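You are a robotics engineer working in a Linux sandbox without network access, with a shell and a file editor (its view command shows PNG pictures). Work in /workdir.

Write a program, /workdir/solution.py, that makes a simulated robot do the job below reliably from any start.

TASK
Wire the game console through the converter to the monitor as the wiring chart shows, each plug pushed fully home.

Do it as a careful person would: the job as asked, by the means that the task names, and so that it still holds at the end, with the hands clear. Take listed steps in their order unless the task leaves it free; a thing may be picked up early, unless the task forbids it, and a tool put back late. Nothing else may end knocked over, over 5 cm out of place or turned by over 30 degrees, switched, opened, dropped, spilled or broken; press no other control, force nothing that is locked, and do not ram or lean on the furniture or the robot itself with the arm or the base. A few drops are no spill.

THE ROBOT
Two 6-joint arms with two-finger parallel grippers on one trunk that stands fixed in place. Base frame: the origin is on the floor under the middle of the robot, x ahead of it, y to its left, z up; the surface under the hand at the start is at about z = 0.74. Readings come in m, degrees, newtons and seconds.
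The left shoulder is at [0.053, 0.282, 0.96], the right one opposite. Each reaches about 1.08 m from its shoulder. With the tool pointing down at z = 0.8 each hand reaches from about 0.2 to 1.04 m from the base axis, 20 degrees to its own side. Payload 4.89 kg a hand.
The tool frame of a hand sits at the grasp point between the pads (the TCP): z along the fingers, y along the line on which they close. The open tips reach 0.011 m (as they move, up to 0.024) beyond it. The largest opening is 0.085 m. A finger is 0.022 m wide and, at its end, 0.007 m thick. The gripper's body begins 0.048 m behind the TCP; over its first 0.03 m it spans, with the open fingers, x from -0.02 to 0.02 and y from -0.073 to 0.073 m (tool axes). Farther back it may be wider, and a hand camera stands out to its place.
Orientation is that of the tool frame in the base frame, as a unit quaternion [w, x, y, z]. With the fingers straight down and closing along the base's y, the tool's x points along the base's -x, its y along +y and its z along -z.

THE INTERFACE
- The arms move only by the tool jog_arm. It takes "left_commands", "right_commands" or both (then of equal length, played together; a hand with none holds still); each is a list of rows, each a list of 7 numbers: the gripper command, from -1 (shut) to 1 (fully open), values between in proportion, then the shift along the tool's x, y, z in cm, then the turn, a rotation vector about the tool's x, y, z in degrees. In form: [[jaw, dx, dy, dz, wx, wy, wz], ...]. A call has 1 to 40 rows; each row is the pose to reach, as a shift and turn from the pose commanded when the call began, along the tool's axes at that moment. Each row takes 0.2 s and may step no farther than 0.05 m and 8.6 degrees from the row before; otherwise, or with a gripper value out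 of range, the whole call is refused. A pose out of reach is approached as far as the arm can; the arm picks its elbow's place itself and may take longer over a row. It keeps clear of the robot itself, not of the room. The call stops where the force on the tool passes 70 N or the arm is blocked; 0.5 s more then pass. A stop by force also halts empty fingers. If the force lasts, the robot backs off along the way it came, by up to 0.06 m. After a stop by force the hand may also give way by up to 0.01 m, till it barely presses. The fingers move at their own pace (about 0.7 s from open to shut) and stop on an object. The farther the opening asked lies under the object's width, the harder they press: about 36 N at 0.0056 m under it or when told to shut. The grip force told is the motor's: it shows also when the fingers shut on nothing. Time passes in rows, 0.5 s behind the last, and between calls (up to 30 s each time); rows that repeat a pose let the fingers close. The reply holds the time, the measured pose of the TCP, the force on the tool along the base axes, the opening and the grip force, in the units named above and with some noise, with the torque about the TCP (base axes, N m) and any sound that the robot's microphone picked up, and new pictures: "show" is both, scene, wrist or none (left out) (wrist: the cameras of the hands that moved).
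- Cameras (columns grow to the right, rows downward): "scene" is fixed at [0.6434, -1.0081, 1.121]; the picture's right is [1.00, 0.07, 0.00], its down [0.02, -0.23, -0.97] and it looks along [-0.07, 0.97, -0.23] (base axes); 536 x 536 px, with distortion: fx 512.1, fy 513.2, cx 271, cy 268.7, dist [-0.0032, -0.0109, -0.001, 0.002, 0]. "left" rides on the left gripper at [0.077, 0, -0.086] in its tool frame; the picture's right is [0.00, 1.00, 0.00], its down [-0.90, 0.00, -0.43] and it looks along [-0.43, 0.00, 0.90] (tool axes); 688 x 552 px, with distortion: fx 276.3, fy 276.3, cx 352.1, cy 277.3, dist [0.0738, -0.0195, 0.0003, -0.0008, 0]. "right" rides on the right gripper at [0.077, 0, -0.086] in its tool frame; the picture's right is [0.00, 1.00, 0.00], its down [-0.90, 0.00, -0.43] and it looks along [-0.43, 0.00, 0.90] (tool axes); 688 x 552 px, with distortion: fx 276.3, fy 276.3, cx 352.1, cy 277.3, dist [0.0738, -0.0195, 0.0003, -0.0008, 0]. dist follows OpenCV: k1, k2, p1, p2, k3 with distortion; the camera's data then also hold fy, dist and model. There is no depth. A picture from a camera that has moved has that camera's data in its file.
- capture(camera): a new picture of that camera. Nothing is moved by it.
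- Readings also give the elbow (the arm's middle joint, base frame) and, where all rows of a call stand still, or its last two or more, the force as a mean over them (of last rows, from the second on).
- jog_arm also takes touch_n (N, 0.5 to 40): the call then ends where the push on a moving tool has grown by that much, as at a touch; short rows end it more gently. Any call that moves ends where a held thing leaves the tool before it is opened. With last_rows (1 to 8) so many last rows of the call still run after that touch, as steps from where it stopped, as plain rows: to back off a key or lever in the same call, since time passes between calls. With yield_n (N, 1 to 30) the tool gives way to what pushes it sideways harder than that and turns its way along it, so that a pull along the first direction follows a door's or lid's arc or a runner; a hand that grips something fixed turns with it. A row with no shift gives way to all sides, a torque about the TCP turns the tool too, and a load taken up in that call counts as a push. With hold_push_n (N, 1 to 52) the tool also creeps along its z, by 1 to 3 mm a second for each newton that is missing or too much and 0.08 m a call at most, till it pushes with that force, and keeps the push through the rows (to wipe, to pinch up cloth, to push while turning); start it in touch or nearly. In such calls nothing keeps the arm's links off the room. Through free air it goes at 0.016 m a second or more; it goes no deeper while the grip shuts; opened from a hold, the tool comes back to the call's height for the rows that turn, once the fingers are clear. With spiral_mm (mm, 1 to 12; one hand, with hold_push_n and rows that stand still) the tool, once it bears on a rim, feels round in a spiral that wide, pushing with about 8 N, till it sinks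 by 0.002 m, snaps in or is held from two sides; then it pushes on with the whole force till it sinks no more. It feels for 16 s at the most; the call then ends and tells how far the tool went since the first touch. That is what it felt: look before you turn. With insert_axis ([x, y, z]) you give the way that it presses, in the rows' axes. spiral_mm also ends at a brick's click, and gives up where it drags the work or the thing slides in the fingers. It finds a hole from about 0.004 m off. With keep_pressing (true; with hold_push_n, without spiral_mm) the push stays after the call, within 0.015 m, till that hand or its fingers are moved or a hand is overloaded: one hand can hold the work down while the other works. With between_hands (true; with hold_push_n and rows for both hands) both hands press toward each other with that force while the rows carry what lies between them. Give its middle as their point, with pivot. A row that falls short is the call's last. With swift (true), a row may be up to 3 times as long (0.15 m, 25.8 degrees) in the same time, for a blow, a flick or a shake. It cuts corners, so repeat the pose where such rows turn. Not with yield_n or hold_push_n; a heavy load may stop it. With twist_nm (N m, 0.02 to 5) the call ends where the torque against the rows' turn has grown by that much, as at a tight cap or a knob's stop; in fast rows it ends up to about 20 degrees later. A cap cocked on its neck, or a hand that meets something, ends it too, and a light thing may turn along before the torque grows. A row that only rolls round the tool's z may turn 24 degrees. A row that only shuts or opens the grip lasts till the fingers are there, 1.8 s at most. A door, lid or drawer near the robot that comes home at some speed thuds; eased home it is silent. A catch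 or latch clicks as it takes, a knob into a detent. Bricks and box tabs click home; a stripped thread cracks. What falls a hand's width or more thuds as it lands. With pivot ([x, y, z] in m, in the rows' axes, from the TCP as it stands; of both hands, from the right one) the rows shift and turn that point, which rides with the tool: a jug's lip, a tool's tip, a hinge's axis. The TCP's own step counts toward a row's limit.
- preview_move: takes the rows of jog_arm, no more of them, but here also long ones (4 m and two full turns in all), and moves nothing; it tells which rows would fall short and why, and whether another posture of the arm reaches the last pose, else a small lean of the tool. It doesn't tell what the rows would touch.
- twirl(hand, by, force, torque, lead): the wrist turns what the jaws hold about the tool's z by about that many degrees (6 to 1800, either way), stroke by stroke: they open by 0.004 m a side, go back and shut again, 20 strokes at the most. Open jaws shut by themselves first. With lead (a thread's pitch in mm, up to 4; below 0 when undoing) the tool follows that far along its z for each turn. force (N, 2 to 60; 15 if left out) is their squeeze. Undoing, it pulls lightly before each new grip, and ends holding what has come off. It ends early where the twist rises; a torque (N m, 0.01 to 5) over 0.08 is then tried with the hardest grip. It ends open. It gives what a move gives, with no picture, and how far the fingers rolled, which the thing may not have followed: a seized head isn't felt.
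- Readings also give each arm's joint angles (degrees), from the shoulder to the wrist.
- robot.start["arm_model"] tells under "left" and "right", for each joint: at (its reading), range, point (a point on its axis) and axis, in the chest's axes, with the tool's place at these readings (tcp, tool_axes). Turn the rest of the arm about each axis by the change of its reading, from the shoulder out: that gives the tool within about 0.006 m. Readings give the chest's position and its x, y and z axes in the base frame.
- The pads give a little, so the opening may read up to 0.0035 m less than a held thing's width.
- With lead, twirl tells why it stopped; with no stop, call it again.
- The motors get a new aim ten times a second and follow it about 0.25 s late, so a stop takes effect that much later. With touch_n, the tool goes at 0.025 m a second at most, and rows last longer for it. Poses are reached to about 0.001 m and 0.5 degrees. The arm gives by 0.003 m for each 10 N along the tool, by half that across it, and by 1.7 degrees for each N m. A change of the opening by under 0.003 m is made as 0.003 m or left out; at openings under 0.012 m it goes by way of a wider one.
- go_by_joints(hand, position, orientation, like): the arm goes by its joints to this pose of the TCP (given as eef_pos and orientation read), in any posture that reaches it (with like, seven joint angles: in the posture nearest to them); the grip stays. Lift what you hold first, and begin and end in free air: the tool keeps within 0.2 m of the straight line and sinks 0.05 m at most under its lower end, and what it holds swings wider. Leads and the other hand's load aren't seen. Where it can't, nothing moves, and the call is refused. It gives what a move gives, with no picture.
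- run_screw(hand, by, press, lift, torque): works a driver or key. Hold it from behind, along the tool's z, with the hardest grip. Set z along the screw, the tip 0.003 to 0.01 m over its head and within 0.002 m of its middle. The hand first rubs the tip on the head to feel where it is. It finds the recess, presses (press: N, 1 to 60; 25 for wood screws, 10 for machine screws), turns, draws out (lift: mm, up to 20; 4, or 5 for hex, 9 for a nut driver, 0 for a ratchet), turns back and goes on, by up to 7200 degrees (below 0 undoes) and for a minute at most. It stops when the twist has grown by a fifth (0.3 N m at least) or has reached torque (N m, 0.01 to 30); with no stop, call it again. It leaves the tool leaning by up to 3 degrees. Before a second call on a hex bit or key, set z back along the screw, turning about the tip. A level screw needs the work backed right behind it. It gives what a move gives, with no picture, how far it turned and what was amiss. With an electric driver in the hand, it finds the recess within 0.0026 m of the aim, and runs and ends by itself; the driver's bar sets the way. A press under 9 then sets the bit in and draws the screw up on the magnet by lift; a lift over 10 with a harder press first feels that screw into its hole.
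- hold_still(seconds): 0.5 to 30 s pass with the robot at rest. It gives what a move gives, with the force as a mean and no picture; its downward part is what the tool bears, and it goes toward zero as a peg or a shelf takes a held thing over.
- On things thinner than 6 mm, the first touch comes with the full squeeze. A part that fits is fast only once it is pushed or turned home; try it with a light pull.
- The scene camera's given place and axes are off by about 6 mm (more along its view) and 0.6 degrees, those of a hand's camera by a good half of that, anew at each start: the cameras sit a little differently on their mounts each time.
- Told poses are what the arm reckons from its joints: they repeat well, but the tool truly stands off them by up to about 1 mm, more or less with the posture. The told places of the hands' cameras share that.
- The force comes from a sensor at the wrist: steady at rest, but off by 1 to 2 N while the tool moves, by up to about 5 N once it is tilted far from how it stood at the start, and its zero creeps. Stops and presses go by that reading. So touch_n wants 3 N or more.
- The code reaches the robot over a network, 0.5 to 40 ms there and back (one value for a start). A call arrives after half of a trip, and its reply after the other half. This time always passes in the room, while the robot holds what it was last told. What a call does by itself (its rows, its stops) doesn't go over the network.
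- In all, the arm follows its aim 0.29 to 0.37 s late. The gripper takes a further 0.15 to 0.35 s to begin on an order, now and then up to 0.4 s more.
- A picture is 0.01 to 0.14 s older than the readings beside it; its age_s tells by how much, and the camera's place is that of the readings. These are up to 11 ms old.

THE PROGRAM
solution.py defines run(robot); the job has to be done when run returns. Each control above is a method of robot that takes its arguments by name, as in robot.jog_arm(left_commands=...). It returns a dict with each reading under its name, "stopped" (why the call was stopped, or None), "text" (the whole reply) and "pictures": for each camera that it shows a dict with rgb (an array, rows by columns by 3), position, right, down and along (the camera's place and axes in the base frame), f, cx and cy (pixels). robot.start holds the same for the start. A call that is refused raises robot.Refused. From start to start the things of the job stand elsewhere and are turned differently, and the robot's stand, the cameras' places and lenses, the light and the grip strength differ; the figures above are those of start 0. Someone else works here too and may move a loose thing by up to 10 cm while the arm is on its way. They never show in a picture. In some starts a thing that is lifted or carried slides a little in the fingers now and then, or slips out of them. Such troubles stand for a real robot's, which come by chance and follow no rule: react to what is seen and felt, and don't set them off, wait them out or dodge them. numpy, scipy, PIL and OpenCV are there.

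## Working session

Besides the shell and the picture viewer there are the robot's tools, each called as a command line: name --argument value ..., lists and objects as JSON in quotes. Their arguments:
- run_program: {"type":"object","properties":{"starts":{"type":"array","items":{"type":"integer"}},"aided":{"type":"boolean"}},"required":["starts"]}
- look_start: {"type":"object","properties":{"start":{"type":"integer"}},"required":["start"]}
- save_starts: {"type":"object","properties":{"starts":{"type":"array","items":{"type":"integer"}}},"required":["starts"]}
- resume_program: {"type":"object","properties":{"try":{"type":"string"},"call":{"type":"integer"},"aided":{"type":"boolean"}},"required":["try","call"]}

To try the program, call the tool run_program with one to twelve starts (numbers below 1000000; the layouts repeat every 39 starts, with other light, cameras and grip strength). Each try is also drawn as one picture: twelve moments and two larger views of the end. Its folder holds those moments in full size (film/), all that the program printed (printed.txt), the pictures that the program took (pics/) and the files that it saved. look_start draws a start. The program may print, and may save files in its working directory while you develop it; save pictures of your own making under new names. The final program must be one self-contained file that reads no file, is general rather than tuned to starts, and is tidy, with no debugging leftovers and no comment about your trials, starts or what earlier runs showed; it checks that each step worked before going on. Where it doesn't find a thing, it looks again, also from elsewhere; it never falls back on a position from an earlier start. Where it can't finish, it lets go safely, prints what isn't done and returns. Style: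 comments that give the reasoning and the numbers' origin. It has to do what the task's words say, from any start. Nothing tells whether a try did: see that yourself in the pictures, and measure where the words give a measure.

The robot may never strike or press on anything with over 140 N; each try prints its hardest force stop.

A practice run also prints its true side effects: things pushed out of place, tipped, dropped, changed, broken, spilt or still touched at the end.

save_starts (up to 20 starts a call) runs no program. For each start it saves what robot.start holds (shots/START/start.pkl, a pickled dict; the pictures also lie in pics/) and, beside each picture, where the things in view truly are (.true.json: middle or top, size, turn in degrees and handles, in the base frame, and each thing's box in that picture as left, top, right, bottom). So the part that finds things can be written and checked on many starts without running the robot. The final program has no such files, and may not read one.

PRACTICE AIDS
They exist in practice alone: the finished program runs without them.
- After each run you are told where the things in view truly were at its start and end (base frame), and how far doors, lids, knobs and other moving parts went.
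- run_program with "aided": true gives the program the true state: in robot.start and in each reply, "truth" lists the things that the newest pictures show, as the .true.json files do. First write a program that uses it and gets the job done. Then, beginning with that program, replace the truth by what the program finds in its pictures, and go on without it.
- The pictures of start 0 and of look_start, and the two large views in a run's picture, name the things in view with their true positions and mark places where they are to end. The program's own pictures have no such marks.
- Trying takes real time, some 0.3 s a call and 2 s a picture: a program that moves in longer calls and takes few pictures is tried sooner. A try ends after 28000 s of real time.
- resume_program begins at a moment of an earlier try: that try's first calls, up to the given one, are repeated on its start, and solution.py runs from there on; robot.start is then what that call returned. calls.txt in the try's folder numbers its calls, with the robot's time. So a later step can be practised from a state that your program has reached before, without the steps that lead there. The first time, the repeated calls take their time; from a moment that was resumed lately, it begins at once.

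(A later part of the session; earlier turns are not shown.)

```bash
cd /workdir && ls && wc -l src/*.py && cat src/p5_job.py
```

```text
body.py
build.sh
lg
lib0.py
mv.py
pics
runs
shots
sm
sol.py
solution.py
src
src_014
src_021
src_024
start0
tools
view
    87 src/dev.py
    66 src/p0_head.py
   167 src/p1_hand.py
   156 src/p2_things.py
   265 src/p3_see.py
   208 src/p4_arm.py
   874 src/p5_job.py
    18 src/x1.py
     9 src/x10.py
    17 src/x2.py
    28 src/x3.py
    17 src/x4.py
    14 src/x5.py
    16 src/x6.py
    13 src/x7.py
    28 src/x8.py
     4 src/x9.py
    15 src/xh.py
  2002 total


# -------------------------------------------------------------------- the job

GRIP_BACK = 15.0      # the pads' middle lies this far behind a plug's front: 4 mm stay free
TIP_GAP = 3.8         # between the fingertips and the bench: they pass over a cord, 4 thick
SLACK = 10.0          # by which the fingers open wider than a plug
TRAVEL_HEIGHT = 110   # of the TCP: the fingertips pass over the devices and all cords
CARRY_HEIGHT = 100    # a little less with a plug, so that its lead is not lifted far
SURE = 0.72           # a plug's score; bends and crossings of cords reach 0.7
TRIES = 10            # for each plug; after half of them it waits until the others are done


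@dataclass(frozen=True)
class Port:
    """A socket that the chart wants a plug in."""
    model: Model
    socket: Socket

    def __str__(self):
        return f'{self.model.name} {self.socket.label}'


# Each lead's two ports, the left one first.
PORTS = {colour: [Port(model, next(s for s in model.sockets if s.label == label)) for model, label in ends]
         for colour, ends in CHART.items()}
# The stages of the work. The long sound lead lies outermost, where the loops of
# the short leads come to rest, so it goes before them. Its monitor end draws it
# onto the bench, whereas its console end alone could push it over the edge.
STAGES = [[PORTS['green'][1]],
          [PORTS['blue'][1], PORTS['blue'][0], PORTS['green'][0]],
          [PORTS['black'][1], PORTS['red'][1], PORTS['red'][0], PORTS['black'][0]]]
ORDER = [port for stage in STAGES for port in stage]


def fingertips_at(spot, heading, lean, opening, gap, roll=0.0):
    """The pose that has the middle of the fingertips over a spot and their lowest
    corner a gap above the bench. The tips are 22 by 7.5 mm."""
    pose = Pose(UP, heading, lean, roll)
    tips = at_height(spot, TABLE + gap + abs(pose.axes[2, :2]) @ [11, (opening + SLACK) / 2 + 7.5])
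    return replace(pose, place=tips - tip_reach(opening) * pose.axes[:, 2])


@dataclass(frozen=True)
class Hold:
    """How a plug sits in the hand: the tool's lean with the plug level, and the
    plug's front in the tool frame."""
    kind: Kind
    lean: float
    front: np.ndarray

    @classmethod
    def planned(cls, kind, lean):
        """Leaning pads meet a plug with a corner only, so they have to go lower."""
        plug = Plug(kind, (TABLE + kind.height / 2) * UP, 0.0)
        pose = fingertips_at(plug.point(-GRIP_BACK), 0.0, lean, kind.width, max(TIP_GAP - 0.1 * lean, 1.5))
        return cls(kind, lean, (plug.front - pose.place) @ pose.axes)

    def pose(self, plug):
        """The tool's pose that has a plug at its place in the fingers."""
        pose = Pose(plug.front, plug.heading, self.lean)
        return replace(pose, place=plug.front - pose.axes @ self.front)

    def front_at(self, pose):
        return pose.place + pose.axes @ self.front

    def parts_at(self, pose):
        axes = turn('ZYX', [pose.heading, self.lean - pose.lean, pose.roll])
        return [self.front_at(pose) + part @ axes.T for part in self.kind.parts()]


@dataclass(frozen=True)
class Pinch:
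    """A spot where the fingers can take hold of a lead just to move it."""
    place: np.ndarray
    heading: float
    width: float
    gap: float       # under the fingertips; thin parts want them right on the bench
    play: float      # how far the hand may roll with both pads still on it
    penalty: float   # the body follows the fingers best


class Clutter:
    """Maps of the bench round a plug, with a pixel for each square millimetre:
    one of its own lead, and one of the other cords and plugs."""
    SPAN = 150
    UNSEEN = 0.04   # cords cover about this share of the bench

    def __init__(self, plug, view, hidden, neighbours):
        self.plug, kind = plug, plug.kind
        left, forward = np.meshgrid(*[np.arange(-self.SPAN, self.SPAN + 1.0)] * 2, indexing='ij')
        ground = plug.point(forward, left) + (3 - kind.height / 2) * UP
        tip = plug.point(*lattice([0, kind.tip], [-kind.mouth[0] / 2, kind.mouth[0] / 2]).T)
        body = grown(view.cover([*plug.parts(), tip]), 4)
        behind = abs(left) < 6 + 0.5 * (-forward - kind.length)
        self.own = view.resample(view.colours[kind.colour] * ~hidden, ground)
        self.others = self.UNSEEN * (1 - view.resample(view.clear.astype(np.float32), ground))
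        for colour, share in view.colours.items():
            own = colour == kind.colour
            itself = body & (own or colour == 'black')   # its shadow and tip can look black
            share = cv2.morphologyEx(share * ~(hidden | itself), cv2.MORPH_OPEN, disc(1))
            self.others += (view.resample(share, ground) > 0.5) & ~(behind & own)
        for other in neighbours:   # plugs stand three times as high as cords
            length, tip, width = other.kind.length, other.kind.tip, other.kind.width
            corners = other.point([-length, tip, tip, -length], np.array([1, 1, -1, -1]) * width / 2)
            cv2.fillConvexPoly(self.others, self.cells(corners).round().astype(np.int32), 3.0)

    def cells(self, points):
        return ((points - self.plug.front) @ turn('z', self.plug.heading))[..., :2] + self.SPAN

    def within(self, middle, heading, length, width):
        """The square millimetres of other leads in a rectangle."""
        grid = lattice(np.arange(-length / 2, length / 2), np.arange(-width / 2, width / 2), [0])
        return sample(self.others, self.cells(middle + grid @ turn('z', heading).T), self.UNSEEN).sum()

    def under_fingers(self, middle, heading, width, margin=0):
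        """Each finger is 22 by 7 mm; a millimetre or two are added all round."""
        return self.within(middle, heading, 26 + 2 * margin, width + SLACK + 16 + 2 * margin)

    def round_plug(self, plug, margin=0):
        """What lies under or over a plug."""
        kind = plug.kind
        return self.within(plug.point((kind.tip - kind.length - 8) / 2), plug.heading,
                           kind.tip + kind.length + 8 + 2 * margin, kind.width + 2 * margin)

    def round_grip(self, plug, margin=0):
        """The same and, at a third of the weight, what the fingers would pass over."""
        return (self.round_plug(plug, margin)
                + self.under_fingers(plug.point(-GRIP_BACK), plug.heading, plug.kind.width, margin) / 3)

    @property
    def crowding(self):
        """Over 1 with a few millimetres of cord under the plug, or a cord all along under a finger."""
        return self.round_grip(self.plug) / 13

    def free_shifts(self):
        """The shifts that the plug could be given, the best first: they end clear of other
        leads, cross few on the way, and are short. A cord follows a pull, but not a push."""
        options = []
        for distance, angle in lattice([20, 35, 50, 70, 95, 120, 150], range(-180, 180, 15)):
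            shift = distance * ahead(self.plug.heading + angle)
            *way, goal = (self.plug.shifted(share * shift) for share in (0.25, 0.5, 0.75, 1))
            cost = self.round_grip(goal, 6) + np.mean([self.round_plug(plug) for plug in way])
            options.append((cost + distance * (1.1 if abs(angle) > 110 else 0.6), shift))
        return [shift for _, shift in sorted(options, key=lambda option: option[0])]

    def pinches(self):
        """The plug's body, sleeve and tip, and spots along its cord as far as that can be followed."""
        plug, kind = self.plug, self.plug.kind
        place, heading = plug.point(-kind.length - 14), plug.heading
        spots = [Pinch(plug.point(-GRIP_BACK), heading, kind.width, TIP_GAP, 15 if kind.round else 8, 0),
                 Pinch(place, heading, 6.5, 0, 15, 20),
                 Pinch(plug.point(13), heading, kind.mouth[0], 0, 8, 30)]
        for step in range(1, 8):
            headings = heading + np.arange(-30, 31, 3)
            lines = place - np.linspace(4, 14, 6)[:, None, None] * np.array([ahead(h) for h in headings])
            shares = sample(self.own, self.cells(lines)).mean(0)
            if shares.max() < 0.5:
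                break
            heading = np.average(headings, weights=np.maximum(shares - 0.8 * shares.max(), 0))
            place = place - 10 * ahead(heading)
            if step >= 2:
                spots.append(Pinch(place, heading, 4, 0, 8, 30 + 8 * step))
        return spots


class Wiring:
    def __init__(self, robot):
        self.arms = [Arm(robot, 'right'), Arm(robot, 'left')]   # the right one is nearer the work
        self.arm = None         # the one at work; the other is parked
        self.devices = {}
        self.loose = []         # plugs seen lying on the bench
        self.duds = []          # places where the fingers found no plug
        self.snags = []         # and where they did not get down
        self.seated = set()     # ports that hold their plug
        self.spared = set()     # those of them that the hand keeps away from
        self.tries = dict.fromkeys(ORDER, 0)    # how often each port's plug has been gone for
        self.doubts = dict.fromkeys(ORDER, 0)   # how often each has been seen to again

    # -- getting about

    def obstacles(self):
        things = list(self.devices.values())
        if CONVERTER in self.devices:
            things.append(replace(self.devices[CONVERTER], model=WALL))
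        # A push on the first 40 mm of its cord prises a plug out of its socket.
        return things + [self.seated_plug(port).solid(40) for port in self.spared if port.model in self.devices]

    def room(self, pose, opening, *more):
        """The least distance between the hand and an obstacle."""
        points = pose.place + hand_points(round(opening)) @ pose.axes.T
        return min((thing.distance(points).min() for thing in [*self.obstacles(), *more]), default=np.inf)

    def other(self, arm):
        return self.arms[1 - self.arms.index(arm)]

    def reaches(self, arm, *poses):
        """Whether an arm gets to poses with its links (60 mm in radius) clear of
        the obstacles, and with the berth that the robot gives its other arm."""
        for pose in poses:
            points = arm.skeleton(arm.unwrapped(pose))
            if (points is None or any(thing.distance(points).min() < 65 for thing in self.obstacles())
                    or spatial.distance.cdist([*points, pose.place], self.other(arm).parked_points).min() < 200):
                return False
        return True

    def go(self, arm, pose, opening=None, height=TRAVEL_HEIGHT, **options):
        """Go up, over and down to a pose, as low as the obstacles allow."""
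        pose, widest = arm.unwrapped(pose), max(arm.opening, opening or 0)
        if len(self.devices) < len(MODELS):
            height = 270   # over the tallest, wherever it stands
        for level, bulge in lattice([height, height + 50, height + 100, 290], [0, 80, 160]):
            start, end = (arm.within_reach(p.at_least(level)) for p in (arm.aim, pose))
            middle = arm.eased(start.towards(end, 0.5), bulge)
            way = [p.towards(middle, share) for p in (start, end) for share in np.linspace(0, 1, 8)]
            if all(self.room(p, widest) > 8 for p in way) and self.reaches(arm, *way):
                break
        else:
            raise Setback('there is no clear way for the arm')
        if arm.aim.place[2] < TABLE + 80:   # straight out from among the cords, with the fingers as they are
            arm.move(arm.aim.at_least(85), **options)
        return arm.move(start, *([middle] if bulge else []), end, pose, opening=opening, **options)

    def travel(self, pose, opening):
        if not self.go(self.arm, pose, opening):
            raise Setback('the hand did not arrive')

    def park(self, arm):
        if not self.go(arm, arm.parked, FULL_OPENING):
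            raise Setback('an arm did not get out of the way')

    def use(self, arm):
        if arm is not self.arm:
            self.park(self.other(arm))
            self.arm = arm

    def look_from(self, pose):
        """A picture with open fingers from a pose, or from as near it as an arm gets."""
        for arm in self.arms:
            for near in (arm.eased(pose, shift) for shift in (0, 40, 80)):
                if self.room(near, FULL_OPENING) > 15 and self.reaches(arm, near):
                    self.use(arm)
                    self.travel(near, FULL_OPENING)
                    return arm.look()
        return None

    # -- the devices

    def taken(self):
        return {model: [port.socket for port in self.seated if port.model is model] for model in MODELS}

    def seated_plug(self, port):
        device = self.devices[port.model]
        return Plug(port.socket.kind, device.mouth(port.socket), device.heading)

    def behind_devices(self, view, but=None):
        """Mask of the pixels that the known devices fill."""
        mask = np.zeros(view.shape, bool)
        for device in (device for model, device in self.devices.items() if model is not but):
            mask |= device.hides(view)
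        return mask

    def spot_devices(self, view):
        """Add the missing devices that a picture shows. A front that is partly
        hidden counts only once the others, which could be taken for it, are known."""
        facing = self.arm.pose.heading
        while len(self.devices) < len(MODELS):
            missing = [model for model in MODELS if model not in self.devices]
            found = search_devices(view, self.behind_devices(view), missing, view.place + 300 * ahead(facing),
                                   420, facing + np.arange(-60, 61, 2), self.taken())
            for device in sorted(found.values(), key=lambda d: -d.score):
                inside = device.point(np.arange(-70, 71, 10), 30, 10)
                if (device.score > 0.86 and device.shown > (0.85 if len(missing) > 1 else 0.45)
                        and all(other.distance(inside).min() > 0 for other in self.devices.values())):
                    self.devices[device.model] = device
            if len(self.devices) + len(missing) == len(MODELS):
                return

    def find_devices(self):
        """Look over the bench until each device's front has been seen. The hands
        start above the work, so the search starts between them."""
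        self.devices = {model: device for model, device in self.devices.items() if device.score > 0}
        middle = at_height(sum(arm.first_pose.place for arm in self.arms) / 2, TABLE + 270)
        for swing, aside, back in ((0, 0, 60), (0, -150, 60), (0, 150, 60), (-35, 0, 60), (35, 0, 60),
< truncated lines 324-612 >
...e[2]
            if sunk < 1.5 or not remaining:
                return
            grasp = grasp.moved(up=1.5 * sunk)
            arm.grip(kind.width + SLACK)
            arm.move(grasp)
            arm.grip(0)

    def pick(self, port):
        """Grip the plug for a port where it lies. Returns the hold."""
        clutter, hold = self.approach(port)
        arm, plug, kind = self.arm, clutter.plug, hold.kind
        if not self.take(hold.pose(plug), kind.width):
            raise Setback('the fingers did not get down round the plug')
        gripped = arm.pose.place
        self.forget(plug)
        if not kind.round and abs(arm.opening - kind.height) < 1.5:
            # A tight bend in its cord stands a flat plug on edge, so the bend is undone.
            bend = clutter.pinches()[-1].heading - plug.heading
            self.lay_down(hold, port, replace(arm.aim, heading=arm.aim.heading + np.copysign(max(abs(bend), 90), bend)))
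            raise Setback('the plug stood on edge')
        # A folded arm is too stiff for the press: it would bounce on the bench.
        if arm.opening > kind.width / 2 and clutter.crowding < 1 and arm.reach(arm.pose) > 350:
            self.press_flat(kind, 4 if self.tries[port] > 1 else 1)
            gripped = at_height(gripped, arm.pose.place[2])
        if not self.holds(kind):
            self.let_go(kind.width)
            self.duds.append(plug.middle)
            self.loose.append(plug)
            raise Setback('the fingers did not close on the plug')
        # The pads centre the plug; along its length it stays where it lay, and the bench sets its height.
        return replace(hold, front=(plug.front - gripped) @ arm.pose.axes * [1, 0, 1])

    def ease_off(self):
        """Take back a push, so that the hand does not spring forward."""
        if self.arm.load > 6:
            self.arm.move(self.arm.aim.moved(-GIVE * (self.arm.load - 3)))

    def let_go(self, width):
        self.ease_off()
        self.arm.grip(width + SLACK)
        self.arm.move(self.arm.aim.moved(-3, 0, 60), step=20)

    def lay_down(self, hold, port, taken):
        """Lay a held plug on a free spot, turned as in the pose that it was taken in, so that
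        its cord is not left twisted. All the way back, it could push its lead off the bench."""
        arm, kind = self.arm, hold.kind
        if arm.opening > 2:
            poses = (replace(taken, place=at_height(arm.aim.towards(taken, share).place, taken.place[2] + 70))
                     for share in (0.35, 0.6, 0.8))
            above = next((p for p in poses if self.room(p, kind.width) > 20 and self.reaches(arm, p)), taken.moved(up=70))
            with contextlib.suppress(Setback):
                self.go(arm, above, height=CARRY_HEIGHT, touch_n=10)
            view = arm.look()
            below = Plug(kind, at_height(hold.front_at(arm.pose), TABLE + kind.height / 2), arm.pose.heading, 1.0)
            places = (below.shifted(shift) for shift in self.clutter(below, view).free_shifts())
            plug = next((p for p in places if self.suits(p, port) and self.reaches(arm, hold.pose(p))), below)
            grasp = hold.pose(plug)
            with contextlib.suppress(Setback):
                self.go(arm, grasp.moved(up=25), height=CARRY_HEIGHT, touch_n=10)
            arm.move(replace(arm.aim, place=at_height(arm.aim.place, grasp.place[2])), step=4, touch_n=6)
            self.loose.append(plug)
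        self.let_go(kind.width)

    # -- plugging it in

    def offset(self, view, signs, parts):
        """How well a level plug matches its expected outline in a picture, and by
        how much it seems to lie further ahead and further left."""
        score, shift = match_outline(view, signs, parts, 14)
        middle = parts[0].mean(0)
        seen = view.on_level(view.project(middle) + shift, middle[2])
        return score, *((seen - middle) @ turn('z', bearing(middle - parts[1].mean(0))))[:2]

    def free_cord(self):
        """Draw out a taut cord. One that runs round a device's foot gives at 10 to 14 N, half of what
        shifts the device. The plug is first turned into line, or the pull would prise it from the pads."""
        arm = self.arm
        in_line = arm.unwrapped(replace(arm.aim, heading=bearing(-arm.force)))
        for length in (70, 40):
            way = [arm.aim.towards(in_line, share) for share in (0.3, 0.6, 1)] + [in_line.moved(length)]
            if all(self.room(p, arm.opening) > 8 for p in way) and self.reaches(arm, *way):
                if arm.move(in_line, touch_n=8):
                    arm.move(way[-1], touch_n=16 - min(np.linalg.norm(arm.force), 10))
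                return

    def carry(self, kind, pose):
        """Carry a plug, stopping where its cord pulls."""
        for attempt in range(3):
            if attempt and np.linalg.norm(self.arm.force[:2]) > 2:
                self.free_cord()
            arrived = self.go(self.arm, pose, height=CARRY_HEIGHT, touch_n=7 + 2 * attempt)
            if not self.holds(kind):
                raise Setback('the plug slipped in the fingers')
            if arrived:
                return
        raise Setback('the cord is caught')

    def aim_at(self, hold, port):
        """Carry the plug to above and before its socket, look at both, and return
        the pose that has it home."""
        arm, kind = self.arm, hold.kind
        for _ in range(3):
            home = hold.pose(self.seated_plug(port))
            self.carry(kind, replace(home, lean=max(home.lean, 12)).moved(-kind.tip - 22, 0, 45))
            view = arm.look()
            held = hold.parts_at(arm.pose)
            score, slip, _ = self.offset(view, evidence(view, kind.colour), held)
            if score < 0.35 or abs(slip) > (5 if kind.colour == 'black' else 3):   # black on grey is vague
                raise Setback('the plug slipped in the fingers')
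            if not self.refit(view, port.model, held):
                raise Setback('the device is no longer there')
            if port.model is MONITOR and self.access(self.devices[MONITOR]) < 1:
                raise Setback('the converter is in the way')
            seen = hold.pose(self.seated_plug(port))
            if np.linalg.norm(seen.place - home.place) < 15:
                return arm.near(seen)
        raise Setback('the device does not stay put')

    def miss(self, hold, port):
        """How far the held plug stands ahead of, to the left of and above its home."""
        home = self.seated_plug(port)
        return (hold.front_at(self.arm.pose) - home.front) @ turn('z', home.heading)

    def feel_round(self, hold, port, home):
        """Let a tip that has met the front find the socket. Returns the pose that has it home."""
        arm = self.arm
        self.ease_off()
        arm.jog([arm.aim] * 5, mends=0, hold_push_n=12, spiral_mm=4, insert_axis=(ahead(home.heading) @ arm.aim.axes).tolist())
        forward, left, up = self.miss(hold, port)
        if 'sank' in str(arm.reply['stopped']):
            return home.moved(0, left, up)
        if forward < 2 - hold.kind.tip:
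            raise Setback('the plug did not find the socket')
        return home   # it was in the socket all along

    def push(self, home):
        """Push with some 25 N: the aim lies 8 mm beyond home for the arm's give, and
        leans by the degree that the wrist yields. Returns whether the plug snapped in."""
        snaps = self.arm.snaps
        self.arm.move(replace(home, lean=home.lean + 1).moved(8), step=1.5, touch_n=25)
        return self.arm.snaps > snaps

    def jab(self, drop):
        """A plug that rubs in its socket shoves the monitor along, which slides
        at 15 N. A quick push lets the monitor's mass hold against it."""
        arm, snaps = self.arm, self.arm.snaps
        self.ease_off()
        arm.move(arm.aim.moved(-1, 0, -drop))
        arm.move(arm.aim.moved(14))
        return arm.snaps > snaps

    def insert(self, hold, port, home):
        """Put the tip into the socket, which forgives 1.5 mm, and push the plug home."""
        arm, tip, snaps = self.arm, hold.kind.tip, self.arm.snaps
        if not arm.move(home.moved(-tip - 11, 0, 8), home.moved(-tip - 6), step=20):
            raise Setback('something is in the way before the socket')
        arm.move(home.moved(4.5 - tip), step=1.5)
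        # A front gives 14 N at this depth. Only the monitor would yield to a full push on it.
        if arm.snaps == snaps and (port.model is not MONITOR or arm.load < 11):
            self.push(home)
        if arm.snaps == snaps and self.miss(hold, port)[0] < 3 - tip:
            self.push(self.feel_round(hold, port, home))
        if not (arm.snaps > snaps or self.jab(0) or self.jab(3)):
            raise Setback('the plug did not go home')

    def draw_out(self, kind):
        self.ease_off()
        self.arm.move(self.arm.aim.moved(-kind.tip - 20), step=4)

    def connect(self, port):
        hold, home = self.pick(port), None
        taken = self.arm.aim
        try:
            home = self.aim_at(hold, port)
            self.insert(hold, port, home)
        except Setback:
            if home:
                self.draw_out(hold.kind)
            self.lay_down(hold, port, taken)
            raise
        device, shoved = self.devices[port.model], self.miss(hold, port)[0]
        if shoved > 3:
            device.origin = device.point(0, 0, shoved)
        self.let_go(hold.kind.width)
        self.seated.add(port)

    # -- checking

    def see_to(self, port, gap):
        """Grip a doubtful plug, which may stand a gap short of home, and push it. If
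        that did not help the time before, take it out, to be put in afresh."""
        plug, kind = self.seated_plug(port), port.socket.kind
        plan = self.plan(plug, port, margin=-1)
        self.doubts[port] += 1
        if not plan:
            raise Setback('the hand cannot get at a doubtful plug')
        arm, hold = plan
        self.use(arm)
        home = arm.unwrapped(hold.pose(plug).moved(-2))   # 2 mm further back: the pads must not meet the front
        self.travel(home.moved(-gap, 0, 40), kind.width + 2 * SLACK)
        arm.move(arm.near(home).moved(-gap), step=8, touch_n=6)
        arm.grip(0)
        if not self.holds(kind):
            if arm.opening < kind.width:
                self.seated.remove(port)
        elif self.doubts[port] == 2:
            self.seated.remove(port)
            self.draw_out(kind)
            return self.lay_down(hold, port, home.moved(-110, 0, -SOCKET_HEIGHT))
        else:
            self.push(arm.near(home))
        return self.let_go(kind.width)

    def check(self):
        """Look at the plugs in each device and see to those that are not home. A plug pops
        as it comes loose; if the pictures do not account for the pops, all are pushed.
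        Returns whether all was well."""
        gaps, doubtful, gone = {}, [], []
        for model in (model for model, sockets in self.taken().items() if sockets):
            device = self.devices[model]
            view = self.look_from(Pose(device.point(0, 130, -55), device.heading, 10))
            if view is None or not self.refit(view, model):
                raise Setback(f'the {model.name} is no longer there')
            for port in (port for port in ORDER if port in self.seated and port.model is model):
                kind, parts = port.socket.kind, self.seated_plug(port).parts()
                signs = dark_evidence(view, parts[0]) if kind.colour == 'black' else evidence(view, kind.colour)
                score, forward, left = self.offset(view, signs, parts)
                if score < 0.3 or forward < -kind.tip - 2:
                    gone.append(port)
                    continue
                gaps[port] = max(-forward, 0)
                # The picture tells a plug's place to about a millimetre.
                if (score < 0.6 or not -1.5 < forward < 3 or abs(left) > 2) and self.doubts[port] < 3:
                    doubtful.append(port)
        self.seated.difference_update(gone)
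        if sum(arm.pops for arm in self.arms) > len(gone + doubtful):
            doubtful = list(gaps)
        for arm in self.arms:
            arm.pops = 0
        for port in doubtful:
            self.see_to(port, gaps[port])
        return not doubtful and not gone

    # -- the whole

    def next_port(self):
        """Of the earliest stage, the port whose cord buries the fewest other plugs. A plug that
        lies right before another socket joins that one's stage; one that keeps failing waits."""
        tries = self.tries
        plugs = {port: self.plug_for(port) for port in ORDER if port not in self.seated and tries[port] < TRIES}
        stage = {port: number for number, ports in enumerate(STAGES) for port in ports}
        buried = {(above, below): self.buries(above, plugs[below])
                  for above, below in itertools.permutations(plugs, 2) if plugs[below]}
        for above, below in 2 * [pair for pair, share in buried.items() if share > 0.9]:
            stage[below] = min(stage[below], stage[above])

        def rank(port):
            covered = sum(share for (above, _), share in buried.items() if above is port)
            return tries[port] >= TRIES / 2, stage[port], covered + 0.03 * ORDER.index(port) + 0.1 * tries[port]

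        return min(plugs, default=None, key=rank)

    def work(self):
        """Returns True once a last look has shown every plug home."""
        others = 0   # setbacks that were not about one plug
        for _ in range(TRIES * len(ORDER)):
            port, self.spared = None, self.seated
            try:
                self.find_devices()
                self.make_room()
                if len(self.seated) == len(ORDER) or any(arm.pops for arm in self.arms):
                    if self.check() and len(self.seated) == len(ORDER):
                        return True
                    continue
                if not any(self.tries.values()):
                    self.survey(KINDS)
                port = self.next_port()
                if port is None:
                    break
                if self.tries[port] >= TRIES / 2:   # the only way to it may lead past other plugs
                    self.spared = set()
                self.tries[port] += 1
                self.connect(port)
            except Setback as setback:
                print(f'{port or "Setback"}: {setback}')
                others += port is None
                if others == TRIES:
                    break
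        return False


def run(robot):
    job = Wiring(robot)
    done = job.work()
    with contextlib.suppress(Setback):
        job.park(job.arm or job.arms[0])
    missing = [str(port) for port in ORDER if port not in job.seated]
    if missing:
        print('Not done: no plug in', ', '.join(missing))
    elif not done:
        print('Not done: the last check of the plugs')
```

```bash
cd /workdir && sed -n 320,616p src/p5_job.py
```

```text
        hand = hand_points(round(socket.kind.width + SLACK)) @ home.axes.T
        cord = monitor.point(socket.offset - 4, SOCKET_HEIGHT, np.arange(-80, 0, 10))
        points = np.vstack([home.place + hand, home.moved(-socket.kind.tip - 12).place + hand, cord])
        return self.devices[CONVERTER].distance(points).min()

    def slide_path(self):
        """The shortest slide of the monitor to its right that frees its sockets. On
        the way it is turned into line as far as two fingers can, 0.3 degrees a mm."""
        converter, depth = self.devices[CONVERTER], MONITOR.boxes[0][3]
        path = [self.devices[MONITOR]]
        while self.access(path[-1]) < 12 and len(path) < 30:
            last = path[-1]
            middle = last.point(5, 0, depth / 2)
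            for angle in (np.clip(wrap(converter.heading - last.heading), -1.5, 1.5), 0):
                heading = last.heading + angle
                step = replace(last, origin=middle - depth / 2 * ahead(heading), heading=heading)
                if converter.distance(step.point(np.arange(-114, 115, 4), 0)).min() > 4:
                    break
            path.append(step)
        return path

    def make_room(self):
        """Where the monitor stands behind the converter, slide it out sideways,
        with both fingertips against the side of its base."""
        opening, lean = 70, 18   # the lean keeps the hand off the screen

        def against(monitor, roll, gap=0):
            skew = np.degrees(np.arctan(np.sin(np.radians(lean)) * np.tan(np.radians(roll))))
            pose = Pose(UP, monitor.heading - 90 - skew, lean, roll)   # both tips touch at once
            return replace(pose, place=monitor.point(-114 - gap, 34, 62) - pose.axes @ [-11, 0, tip_reach(opening)])

        for _ in range(3):
            if self.access(self.devices[MONITOR]) > 3:
                return
            path = self.slide_path()
            for arm, roll in itertools.product(self.arms, (0, 10, 20, 30)):   # a roll lengthens the reach
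                start = against(path[0], roll, 12)
                if self.room(start, opening) > 2 and self.reaches(arm, start, start.moved(up=70), against(path[-1], roll)):
                    break
            else:
                raise Setback('the hand cannot get beside the monitor')
            self.use(arm)
            self.travel(start.moved(up=70), opening)
            if arm.move(arm.near(start), step=10, touch_n=8):
                arm.move(*(arm.near(against(monitor, roll, -3)) for monitor in path), step=6, touch_n=38)
            # The fingertips tell how far the monitor has come; a picture then tells it exactly.
            self.devices[MONITOR] = min(path, key=lambda m: np.linalg.norm(against(m, roll).place - arm.pose.place))
            arm.move(arm.aim.moved(-15), arm.aim.moved(-15, 0, 80))
            view = self.look_from(Pose(self.devices[MONITOR].point(0, 200, -130), path[-1].heading, 20))
            if view is None or not self.refit(view, MONITOR):
                raise Setback('the monitor is not where it was pushed to')
            self.note_plugs(view)

    # -- the loose plugs

    def bench(self):
        return replace(self.devices[CONVERTER], model=BENCH)

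    def hidden(self, view):
        """Where devices and the plugs in them stand in a picture."""
        plugs = view.cover([part for port in self.seated for part in self.seated_plug(port).parts()])
        return self.behind_devices(view) | grown(plugs, 3)

    def note_plugs(self, view):
        """Replace what is known of loose plugs by what a picture shows."""
        hidden = self.hidden(view)
        sure = (view.clear & ~hidden).astype(np.float32)
        seen = find_plugs(view, hidden, self.bench())
        kept = [plug for plug in self.loose if sample(sure, view.project(plug.parts()[0])).mean() < 0.9]
        self.loose = distinct(seen + kept)
        return seen

    def forget(self, plug):
        self.loose = [p for p in self.loose
                      if p.kind is not plug.kind or np.linalg.norm(p.middle - plug.middle) > plug.kind.width]

    def needed(self, kind):
        return sum(port.socket.kind is kind and port not in self.seated for port in ORDER)

    def candidates(self, kind):
        """The loose plugs of a kind: the likeliest ones, as many as are still needed.
        A raised bend of cord can pass for a plug until the fingers have tried it."""
        def doubt(plug):
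            return 0.15 * sum(np.linalg.norm(plug.middle - dud) < 25 for dud in self.duds) - plug.score

        return sorted((plug for plug in self.loose if plug.kind is kind), key=doubt)[:self.needed(kind)]

    def survey(self, kinds):
        """Look over the bench before the devices until the plugs of these kinds are clear."""
        row = self.devices[CONVERTER]
        for along, out, height, swing in ((0, 150, 270, 0), (190, 110, 210, 0), (-170, 110, 210, 0),
                                          (140, 230, 200, 20), (-120, 230, 200, -20),
                                          (260, 40, 250, -30), (-260, 120, 230, 50)):
            if all(sum(plug.score > SURE for plug in self.candidates(kind)) == self.needed(kind) for kind in kinds):
                return
            view = self.look_from(Pose(row.point(along, height, -out), row.heading + swing, 10))
            if view is not None:
                self.note_plugs(view)

    def plug_for(self, port):
        """The loose plug meant for a port. Of two like plugs, the one on the left, seen
        from the cord, goes to the left socket, so that the lead does not cross itself."""
        plugs = self.candidates(port.socket.kind)
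        if len(plugs) == 2:
            pointing = bearing(ahead(plugs[0].heading) + ahead(plugs[1].heading))
            plugs.sort(key=lambda plug: -plug.front @ ahead(pointing + 90))
            return plugs[PORTS[port.socket.kind.colour].index(port)]
        return plugs[0] if plugs else None

    def buries(self, port, plug):
        """How surely a loose plug would come to lie under the plug in a port or its cord."""
        device = self.devices[port.model]
        aside, _, depth = (plug.middle - device.mouth(port.socket)) @ device.axes.T
        return ramp(abs(aside), 65, 40) * ramp(-depth, 200, 100)

    # -- taking a plug

    def plan(self, plug, port, margin=2.0):
        """An arm and a hold that suit both the plug and its socket, or None. A lean
        lengthens the reach, but leaves less of the pads on the plug."""
        for leans in ((0, 10, 20), (30,)):
            for arm, lean in itertools.product(self.arms, leans):
                hold = Hold.planned(plug.kind, lean)
                grasp, home = hold.pose(plug), hold.pose(self.seated_plug(port))
                if (self.room(grasp, plug.kind.width + SLACK) > margin
                        and self.reaches(arm, home.moved(8), grasp, grasp.moved(up=60))):
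                    return arm, hold
        return None

    def inspect(self, plug, arms):
        """Look closely at a plug from above and behind, with the fingers set to take it."""
        opening, grasp = plug.kind.width + SLACK, Hold.planned(plug.kind, 0).pose(plug)
        for left, arm, lean, up, forward in itertools.product((0, 40, -40, 80, -80), arms, (0, 15),
                                                              (65, 90, 130), (35, 10, 60, -15)):
            pose = replace(grasp, lean=lean).moved(forward, left, up)
            if self.room(pose, opening) > 8 and self.reaches(arm, pose):
                self.use(arm)
                self.travel(pose, opening)
                return arm.look()
        raise Setback('the hand cannot get above the plug')

    def clutter(self, plug, view):
        neighbours = [other for kind in KINDS for other in self.candidates(kind) if other.score > SURE and other is not plug]
        return Clutter(plug, view, self.hidden(view), neighbours)

    def suits(self, plug, port):
        """Whether a plug would lie well on the bench, and where the hand gets at it."""
        ends = plug.point(np.array([plug.kind.tip + 5, -plug.kind.length - 12]))
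        around = at_height(plug.middle, TABLE) + 35 * np.array([ahead(a) for a in range(0, 360, 45)])
        return (self.bench().distance(around).max() < 1
                and all(device.distance(ends).min() > 5 for device in self.devices.values())
                and self.plan(plug, port, 6) is not None)

    def pinch_poses(self, clutter):
        """The arms and poses that can pinch a lead, the best first, each with the width between
        the fingers. Fingers that lean, roll or stand askew to the lead get closer to a device."""
        options = []
        for pinch, lean, skew, roll in itertools.product(clutter.pinches(), (0, 15, -15, 30, -30),
                                                         (0, 30, -30, 45, -45), (0, 8, -8, 15, -15)):
            if abs(roll) > pinch.play or skew and pinch.width > 8:   # wide parts want the pads square
                continue
            width = pinch.width + 0.25 * abs(skew)
            cost = pinch.penalty + abs(lean) + abs(skew) + 2.5 * abs(roll)
            cost += clutter.under_fingers(pinch.place, pinch.heading + skew, width) * (1 if pinch.gap else 3)
            cost += 50 * sum(np.linalg.norm((snag - pinch.place)[:2]) < 12 for snag in self.snags)
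            for (number, arm), heading in itertools.product(enumerate(self.arms), pinch.heading + skew + np.array([0, 180])):
                pose = fingertips_at(pinch.place + 0.2 * lean * ahead(heading), heading, lean, width,
                                     max(pinch.gap - 0.1 * abs(lean) - 0.3 * abs(roll), 0), roll)
                options.append((cost + 15 * number, arm, pose, width))
        for _, arm, pose, width in sorted(options, key=lambda option: option[0]):
            if self.room(pose, width + SLACK, clutter.plug.solid()) > 1 and self.reaches(arm, pose, pose.moved(up=60)):
                yield arm, pose, width

    def plan_fetch(self, clutter, port):
        """The arm, the pinch's pose and width, and the shift that bring a plug out from
        among other leads or from beside a device, or None."""
        pinches = list(itertools.islice(self.pinch_poses(clutter), 12))
        shifts = (shift for shift in clutter.free_shifts() if self.suits(clutter.plug.shifted(shift), port))
        awkward = not self.suits(clutter.plug, port)
        for shift in itertools.islice(shifts, 12):
            further = shift * (1 + 20 / np.linalg.norm(shift))   # the cord will pull it back a little
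            goals = [further, shift] if awkward and self.suits(clutter.plug.shifted(further), port) else [shift]
            for goal, (arm, pose, width) in itertools.product(goals, pinches):
                way = [replace(pose, place=pose.place + share * goal) for share in (1.0, 0.3, 0.6)]
                if all(self.room(p, width + SLACK) > 0 for p in way) and self.reaches(arm, way[0]):
                    return arm, pose, width, goal
        return None

    def take(self, pose, width):
        """Bring the fingers down round something of this width, and shut them.
        Returns False if they landed on something."""
        arm = self.arm
        self.travel(pose.moved(up=16), width + SLACK)
        pose = arm.near(pose)
        arm.move(pose, step=4, touch_n=7)
        if np.linalg.norm(arm.pose.place - pose.place) > 3:
            arm.move(arm.aim.moved(up=60))
            self.snags.append(pose.place + tip_reach(width) * pose.axes[:, 2])
            return False
        arm.grip(0)
        return True

    def fetch(self, plug, arm, pose, width, shift):
        """Pinch a lead, lift it over the cords that lie about, and put it down a shift away."""
        self.use(arm)
        if not self.take(pose, width):
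            return
        low = arm.aim
        if arm.opening > 1.5:
            arm.move(low.moved(up=10), replace(low, place=low.place + shift + 10 * UP), step=10, touch_n=7)
            arm.move(replace(arm.aim, place=at_height(arm.aim.place, low.place[2])), step=4, touch_n=6)
            self.forget(plug)
            self.loose.append(plug.shifted((arm.aim.place - low.place) * [1, 1, 0]))
        self.let_go(max(width, arm.opening))

    def approach(self, port):
        """Find the plug for a port and, if cords or a device are in the way of the fingers,
        fetch it to a free place. Returns the clutter round it and the hold."""
        self.survey([port.socket.kind])
        fetches = 0
        for _ in range(9):
            known = self.plug_for(port)
            if known is None:
                raise Setback('its plug is not in sight')
            plan = self.plan(known, port)
            view = self.inspect(known, plan[:1] if plan else self.arms)
            self.forget(known)
            plug = next((p for p in self.note_plugs(view) if p.kind is known.kind and abs(wrap(p.heading - known.heading)) < 25
                         and np.linalg.norm(p.middle - known.middle) < 20), None)
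            if plug is None:
                continue
            plan, clutter = self.plan(plug, port), self.clutter(plug, view)
            fetch = self.plan_fetch(clutter, port) if not plan or fetches < min(clutter.crowding - 1, 3) else None
            if fetch:
                self.fetch(plug, *fetch)
                fetches += 1
            elif not plan:
                raise Setback('the hand cannot get at its plug')
            elif plan[0] is self.arm:
                return clutter, plan[1]
        raise Setback('its plug does not come to lie free')

    def holds(self, kind):
        """The pads give by up to a millimetre; a cord caught with the plug adds more than two."""
        return -2.5 < self.arm.opening - kind.width < 1.5

    def press_flat(self, kind, grips):
        """Its stiff cord can hold a plug tilted. Pressed onto the bench, it turns in the pads from 8 N on
        and lies flat at 22 N. If the fingertips meet the bench first, it can be gripped again higher up."""
        arm = self.arm
        grasp, level = arm.aim, arm.pose.place[2]
        for remaining in reversed(range(grips)):
            arm.move(arm.aim.moved(up=-18), step=2, touch_n=25)
            sunk = level - arm.pose.place[2]
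            if sunk < 1.5 or not remaining:
                return
            grasp = grasp.moved(up=1.5 * sunk)
            arm.grip(kind.width + SLACK)
            arm.move(grasp)
            arm.grip(0)

    def pick(self, port):
        """Grip the plug for a port where it lies. Returns the hold."""
        clutter, hold = self.approach(port)
        arm, plug, kind = self.arm, clutter.plug, hold.kind
        if not self.take(hold.pose(plug), kind.width):
            raise Setback('the fingers did not get down round the plug')
        gripped = arm.pose.place
        self.forget(plug)
        if not kind.round and abs(arm.opening - kind.height) < 1.5:
            # A tight bend in its cord stands a flat plug on edge, so the bend is undone.
            bend = clutter.pinches()[-1].heading - plug.heading
            self.lay_down(hold, port, replace(arm.aim, heading=arm.aim.heading + np.copysign(max(abs(bend), 90), bend)))
            raise Setback('the plug stood on edge')
        # A folded arm is too stiff for the press: it would bounce on the bench.
        if arm.opening > kind.width / 2 and clutter.crowding < 1 and arm.reach(arm.pose) > 350:
            self.press_flat(kind, 4 if self.tries[port] > 1 else 1)
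            gripped = at_height(gripped, arm.pose.place[2])
        if not self.holds(kind):
            self.let_go(kind.width)
            self.duds.append(plug.middle)
            self.loose.append(plug)
            raise Setback('the fingers did not close on the plug')
        # The pads centre the plug; along its length it stays where it lay, and the bench sets its height.
        return replace(hold, front=(plug.front - gripped) @ arm.pose.axes * [1, 0, 1])

    def ease_off(self):
        """Take back a push, so that the hand does not spring forward."""
        if self.arm.load > 6:
            self.arm.move(self.arm.aim.moved(-GIVE * (self.arm.load - 3)))

    def let_go(self, width):
        self.ease_off()
        self.arm.grip(width + SLACK)
        self.arm.move(self.arm.aim.moved(-3, 0, 60), step=20)

    def lay_down(self, hold, port, taken):
```

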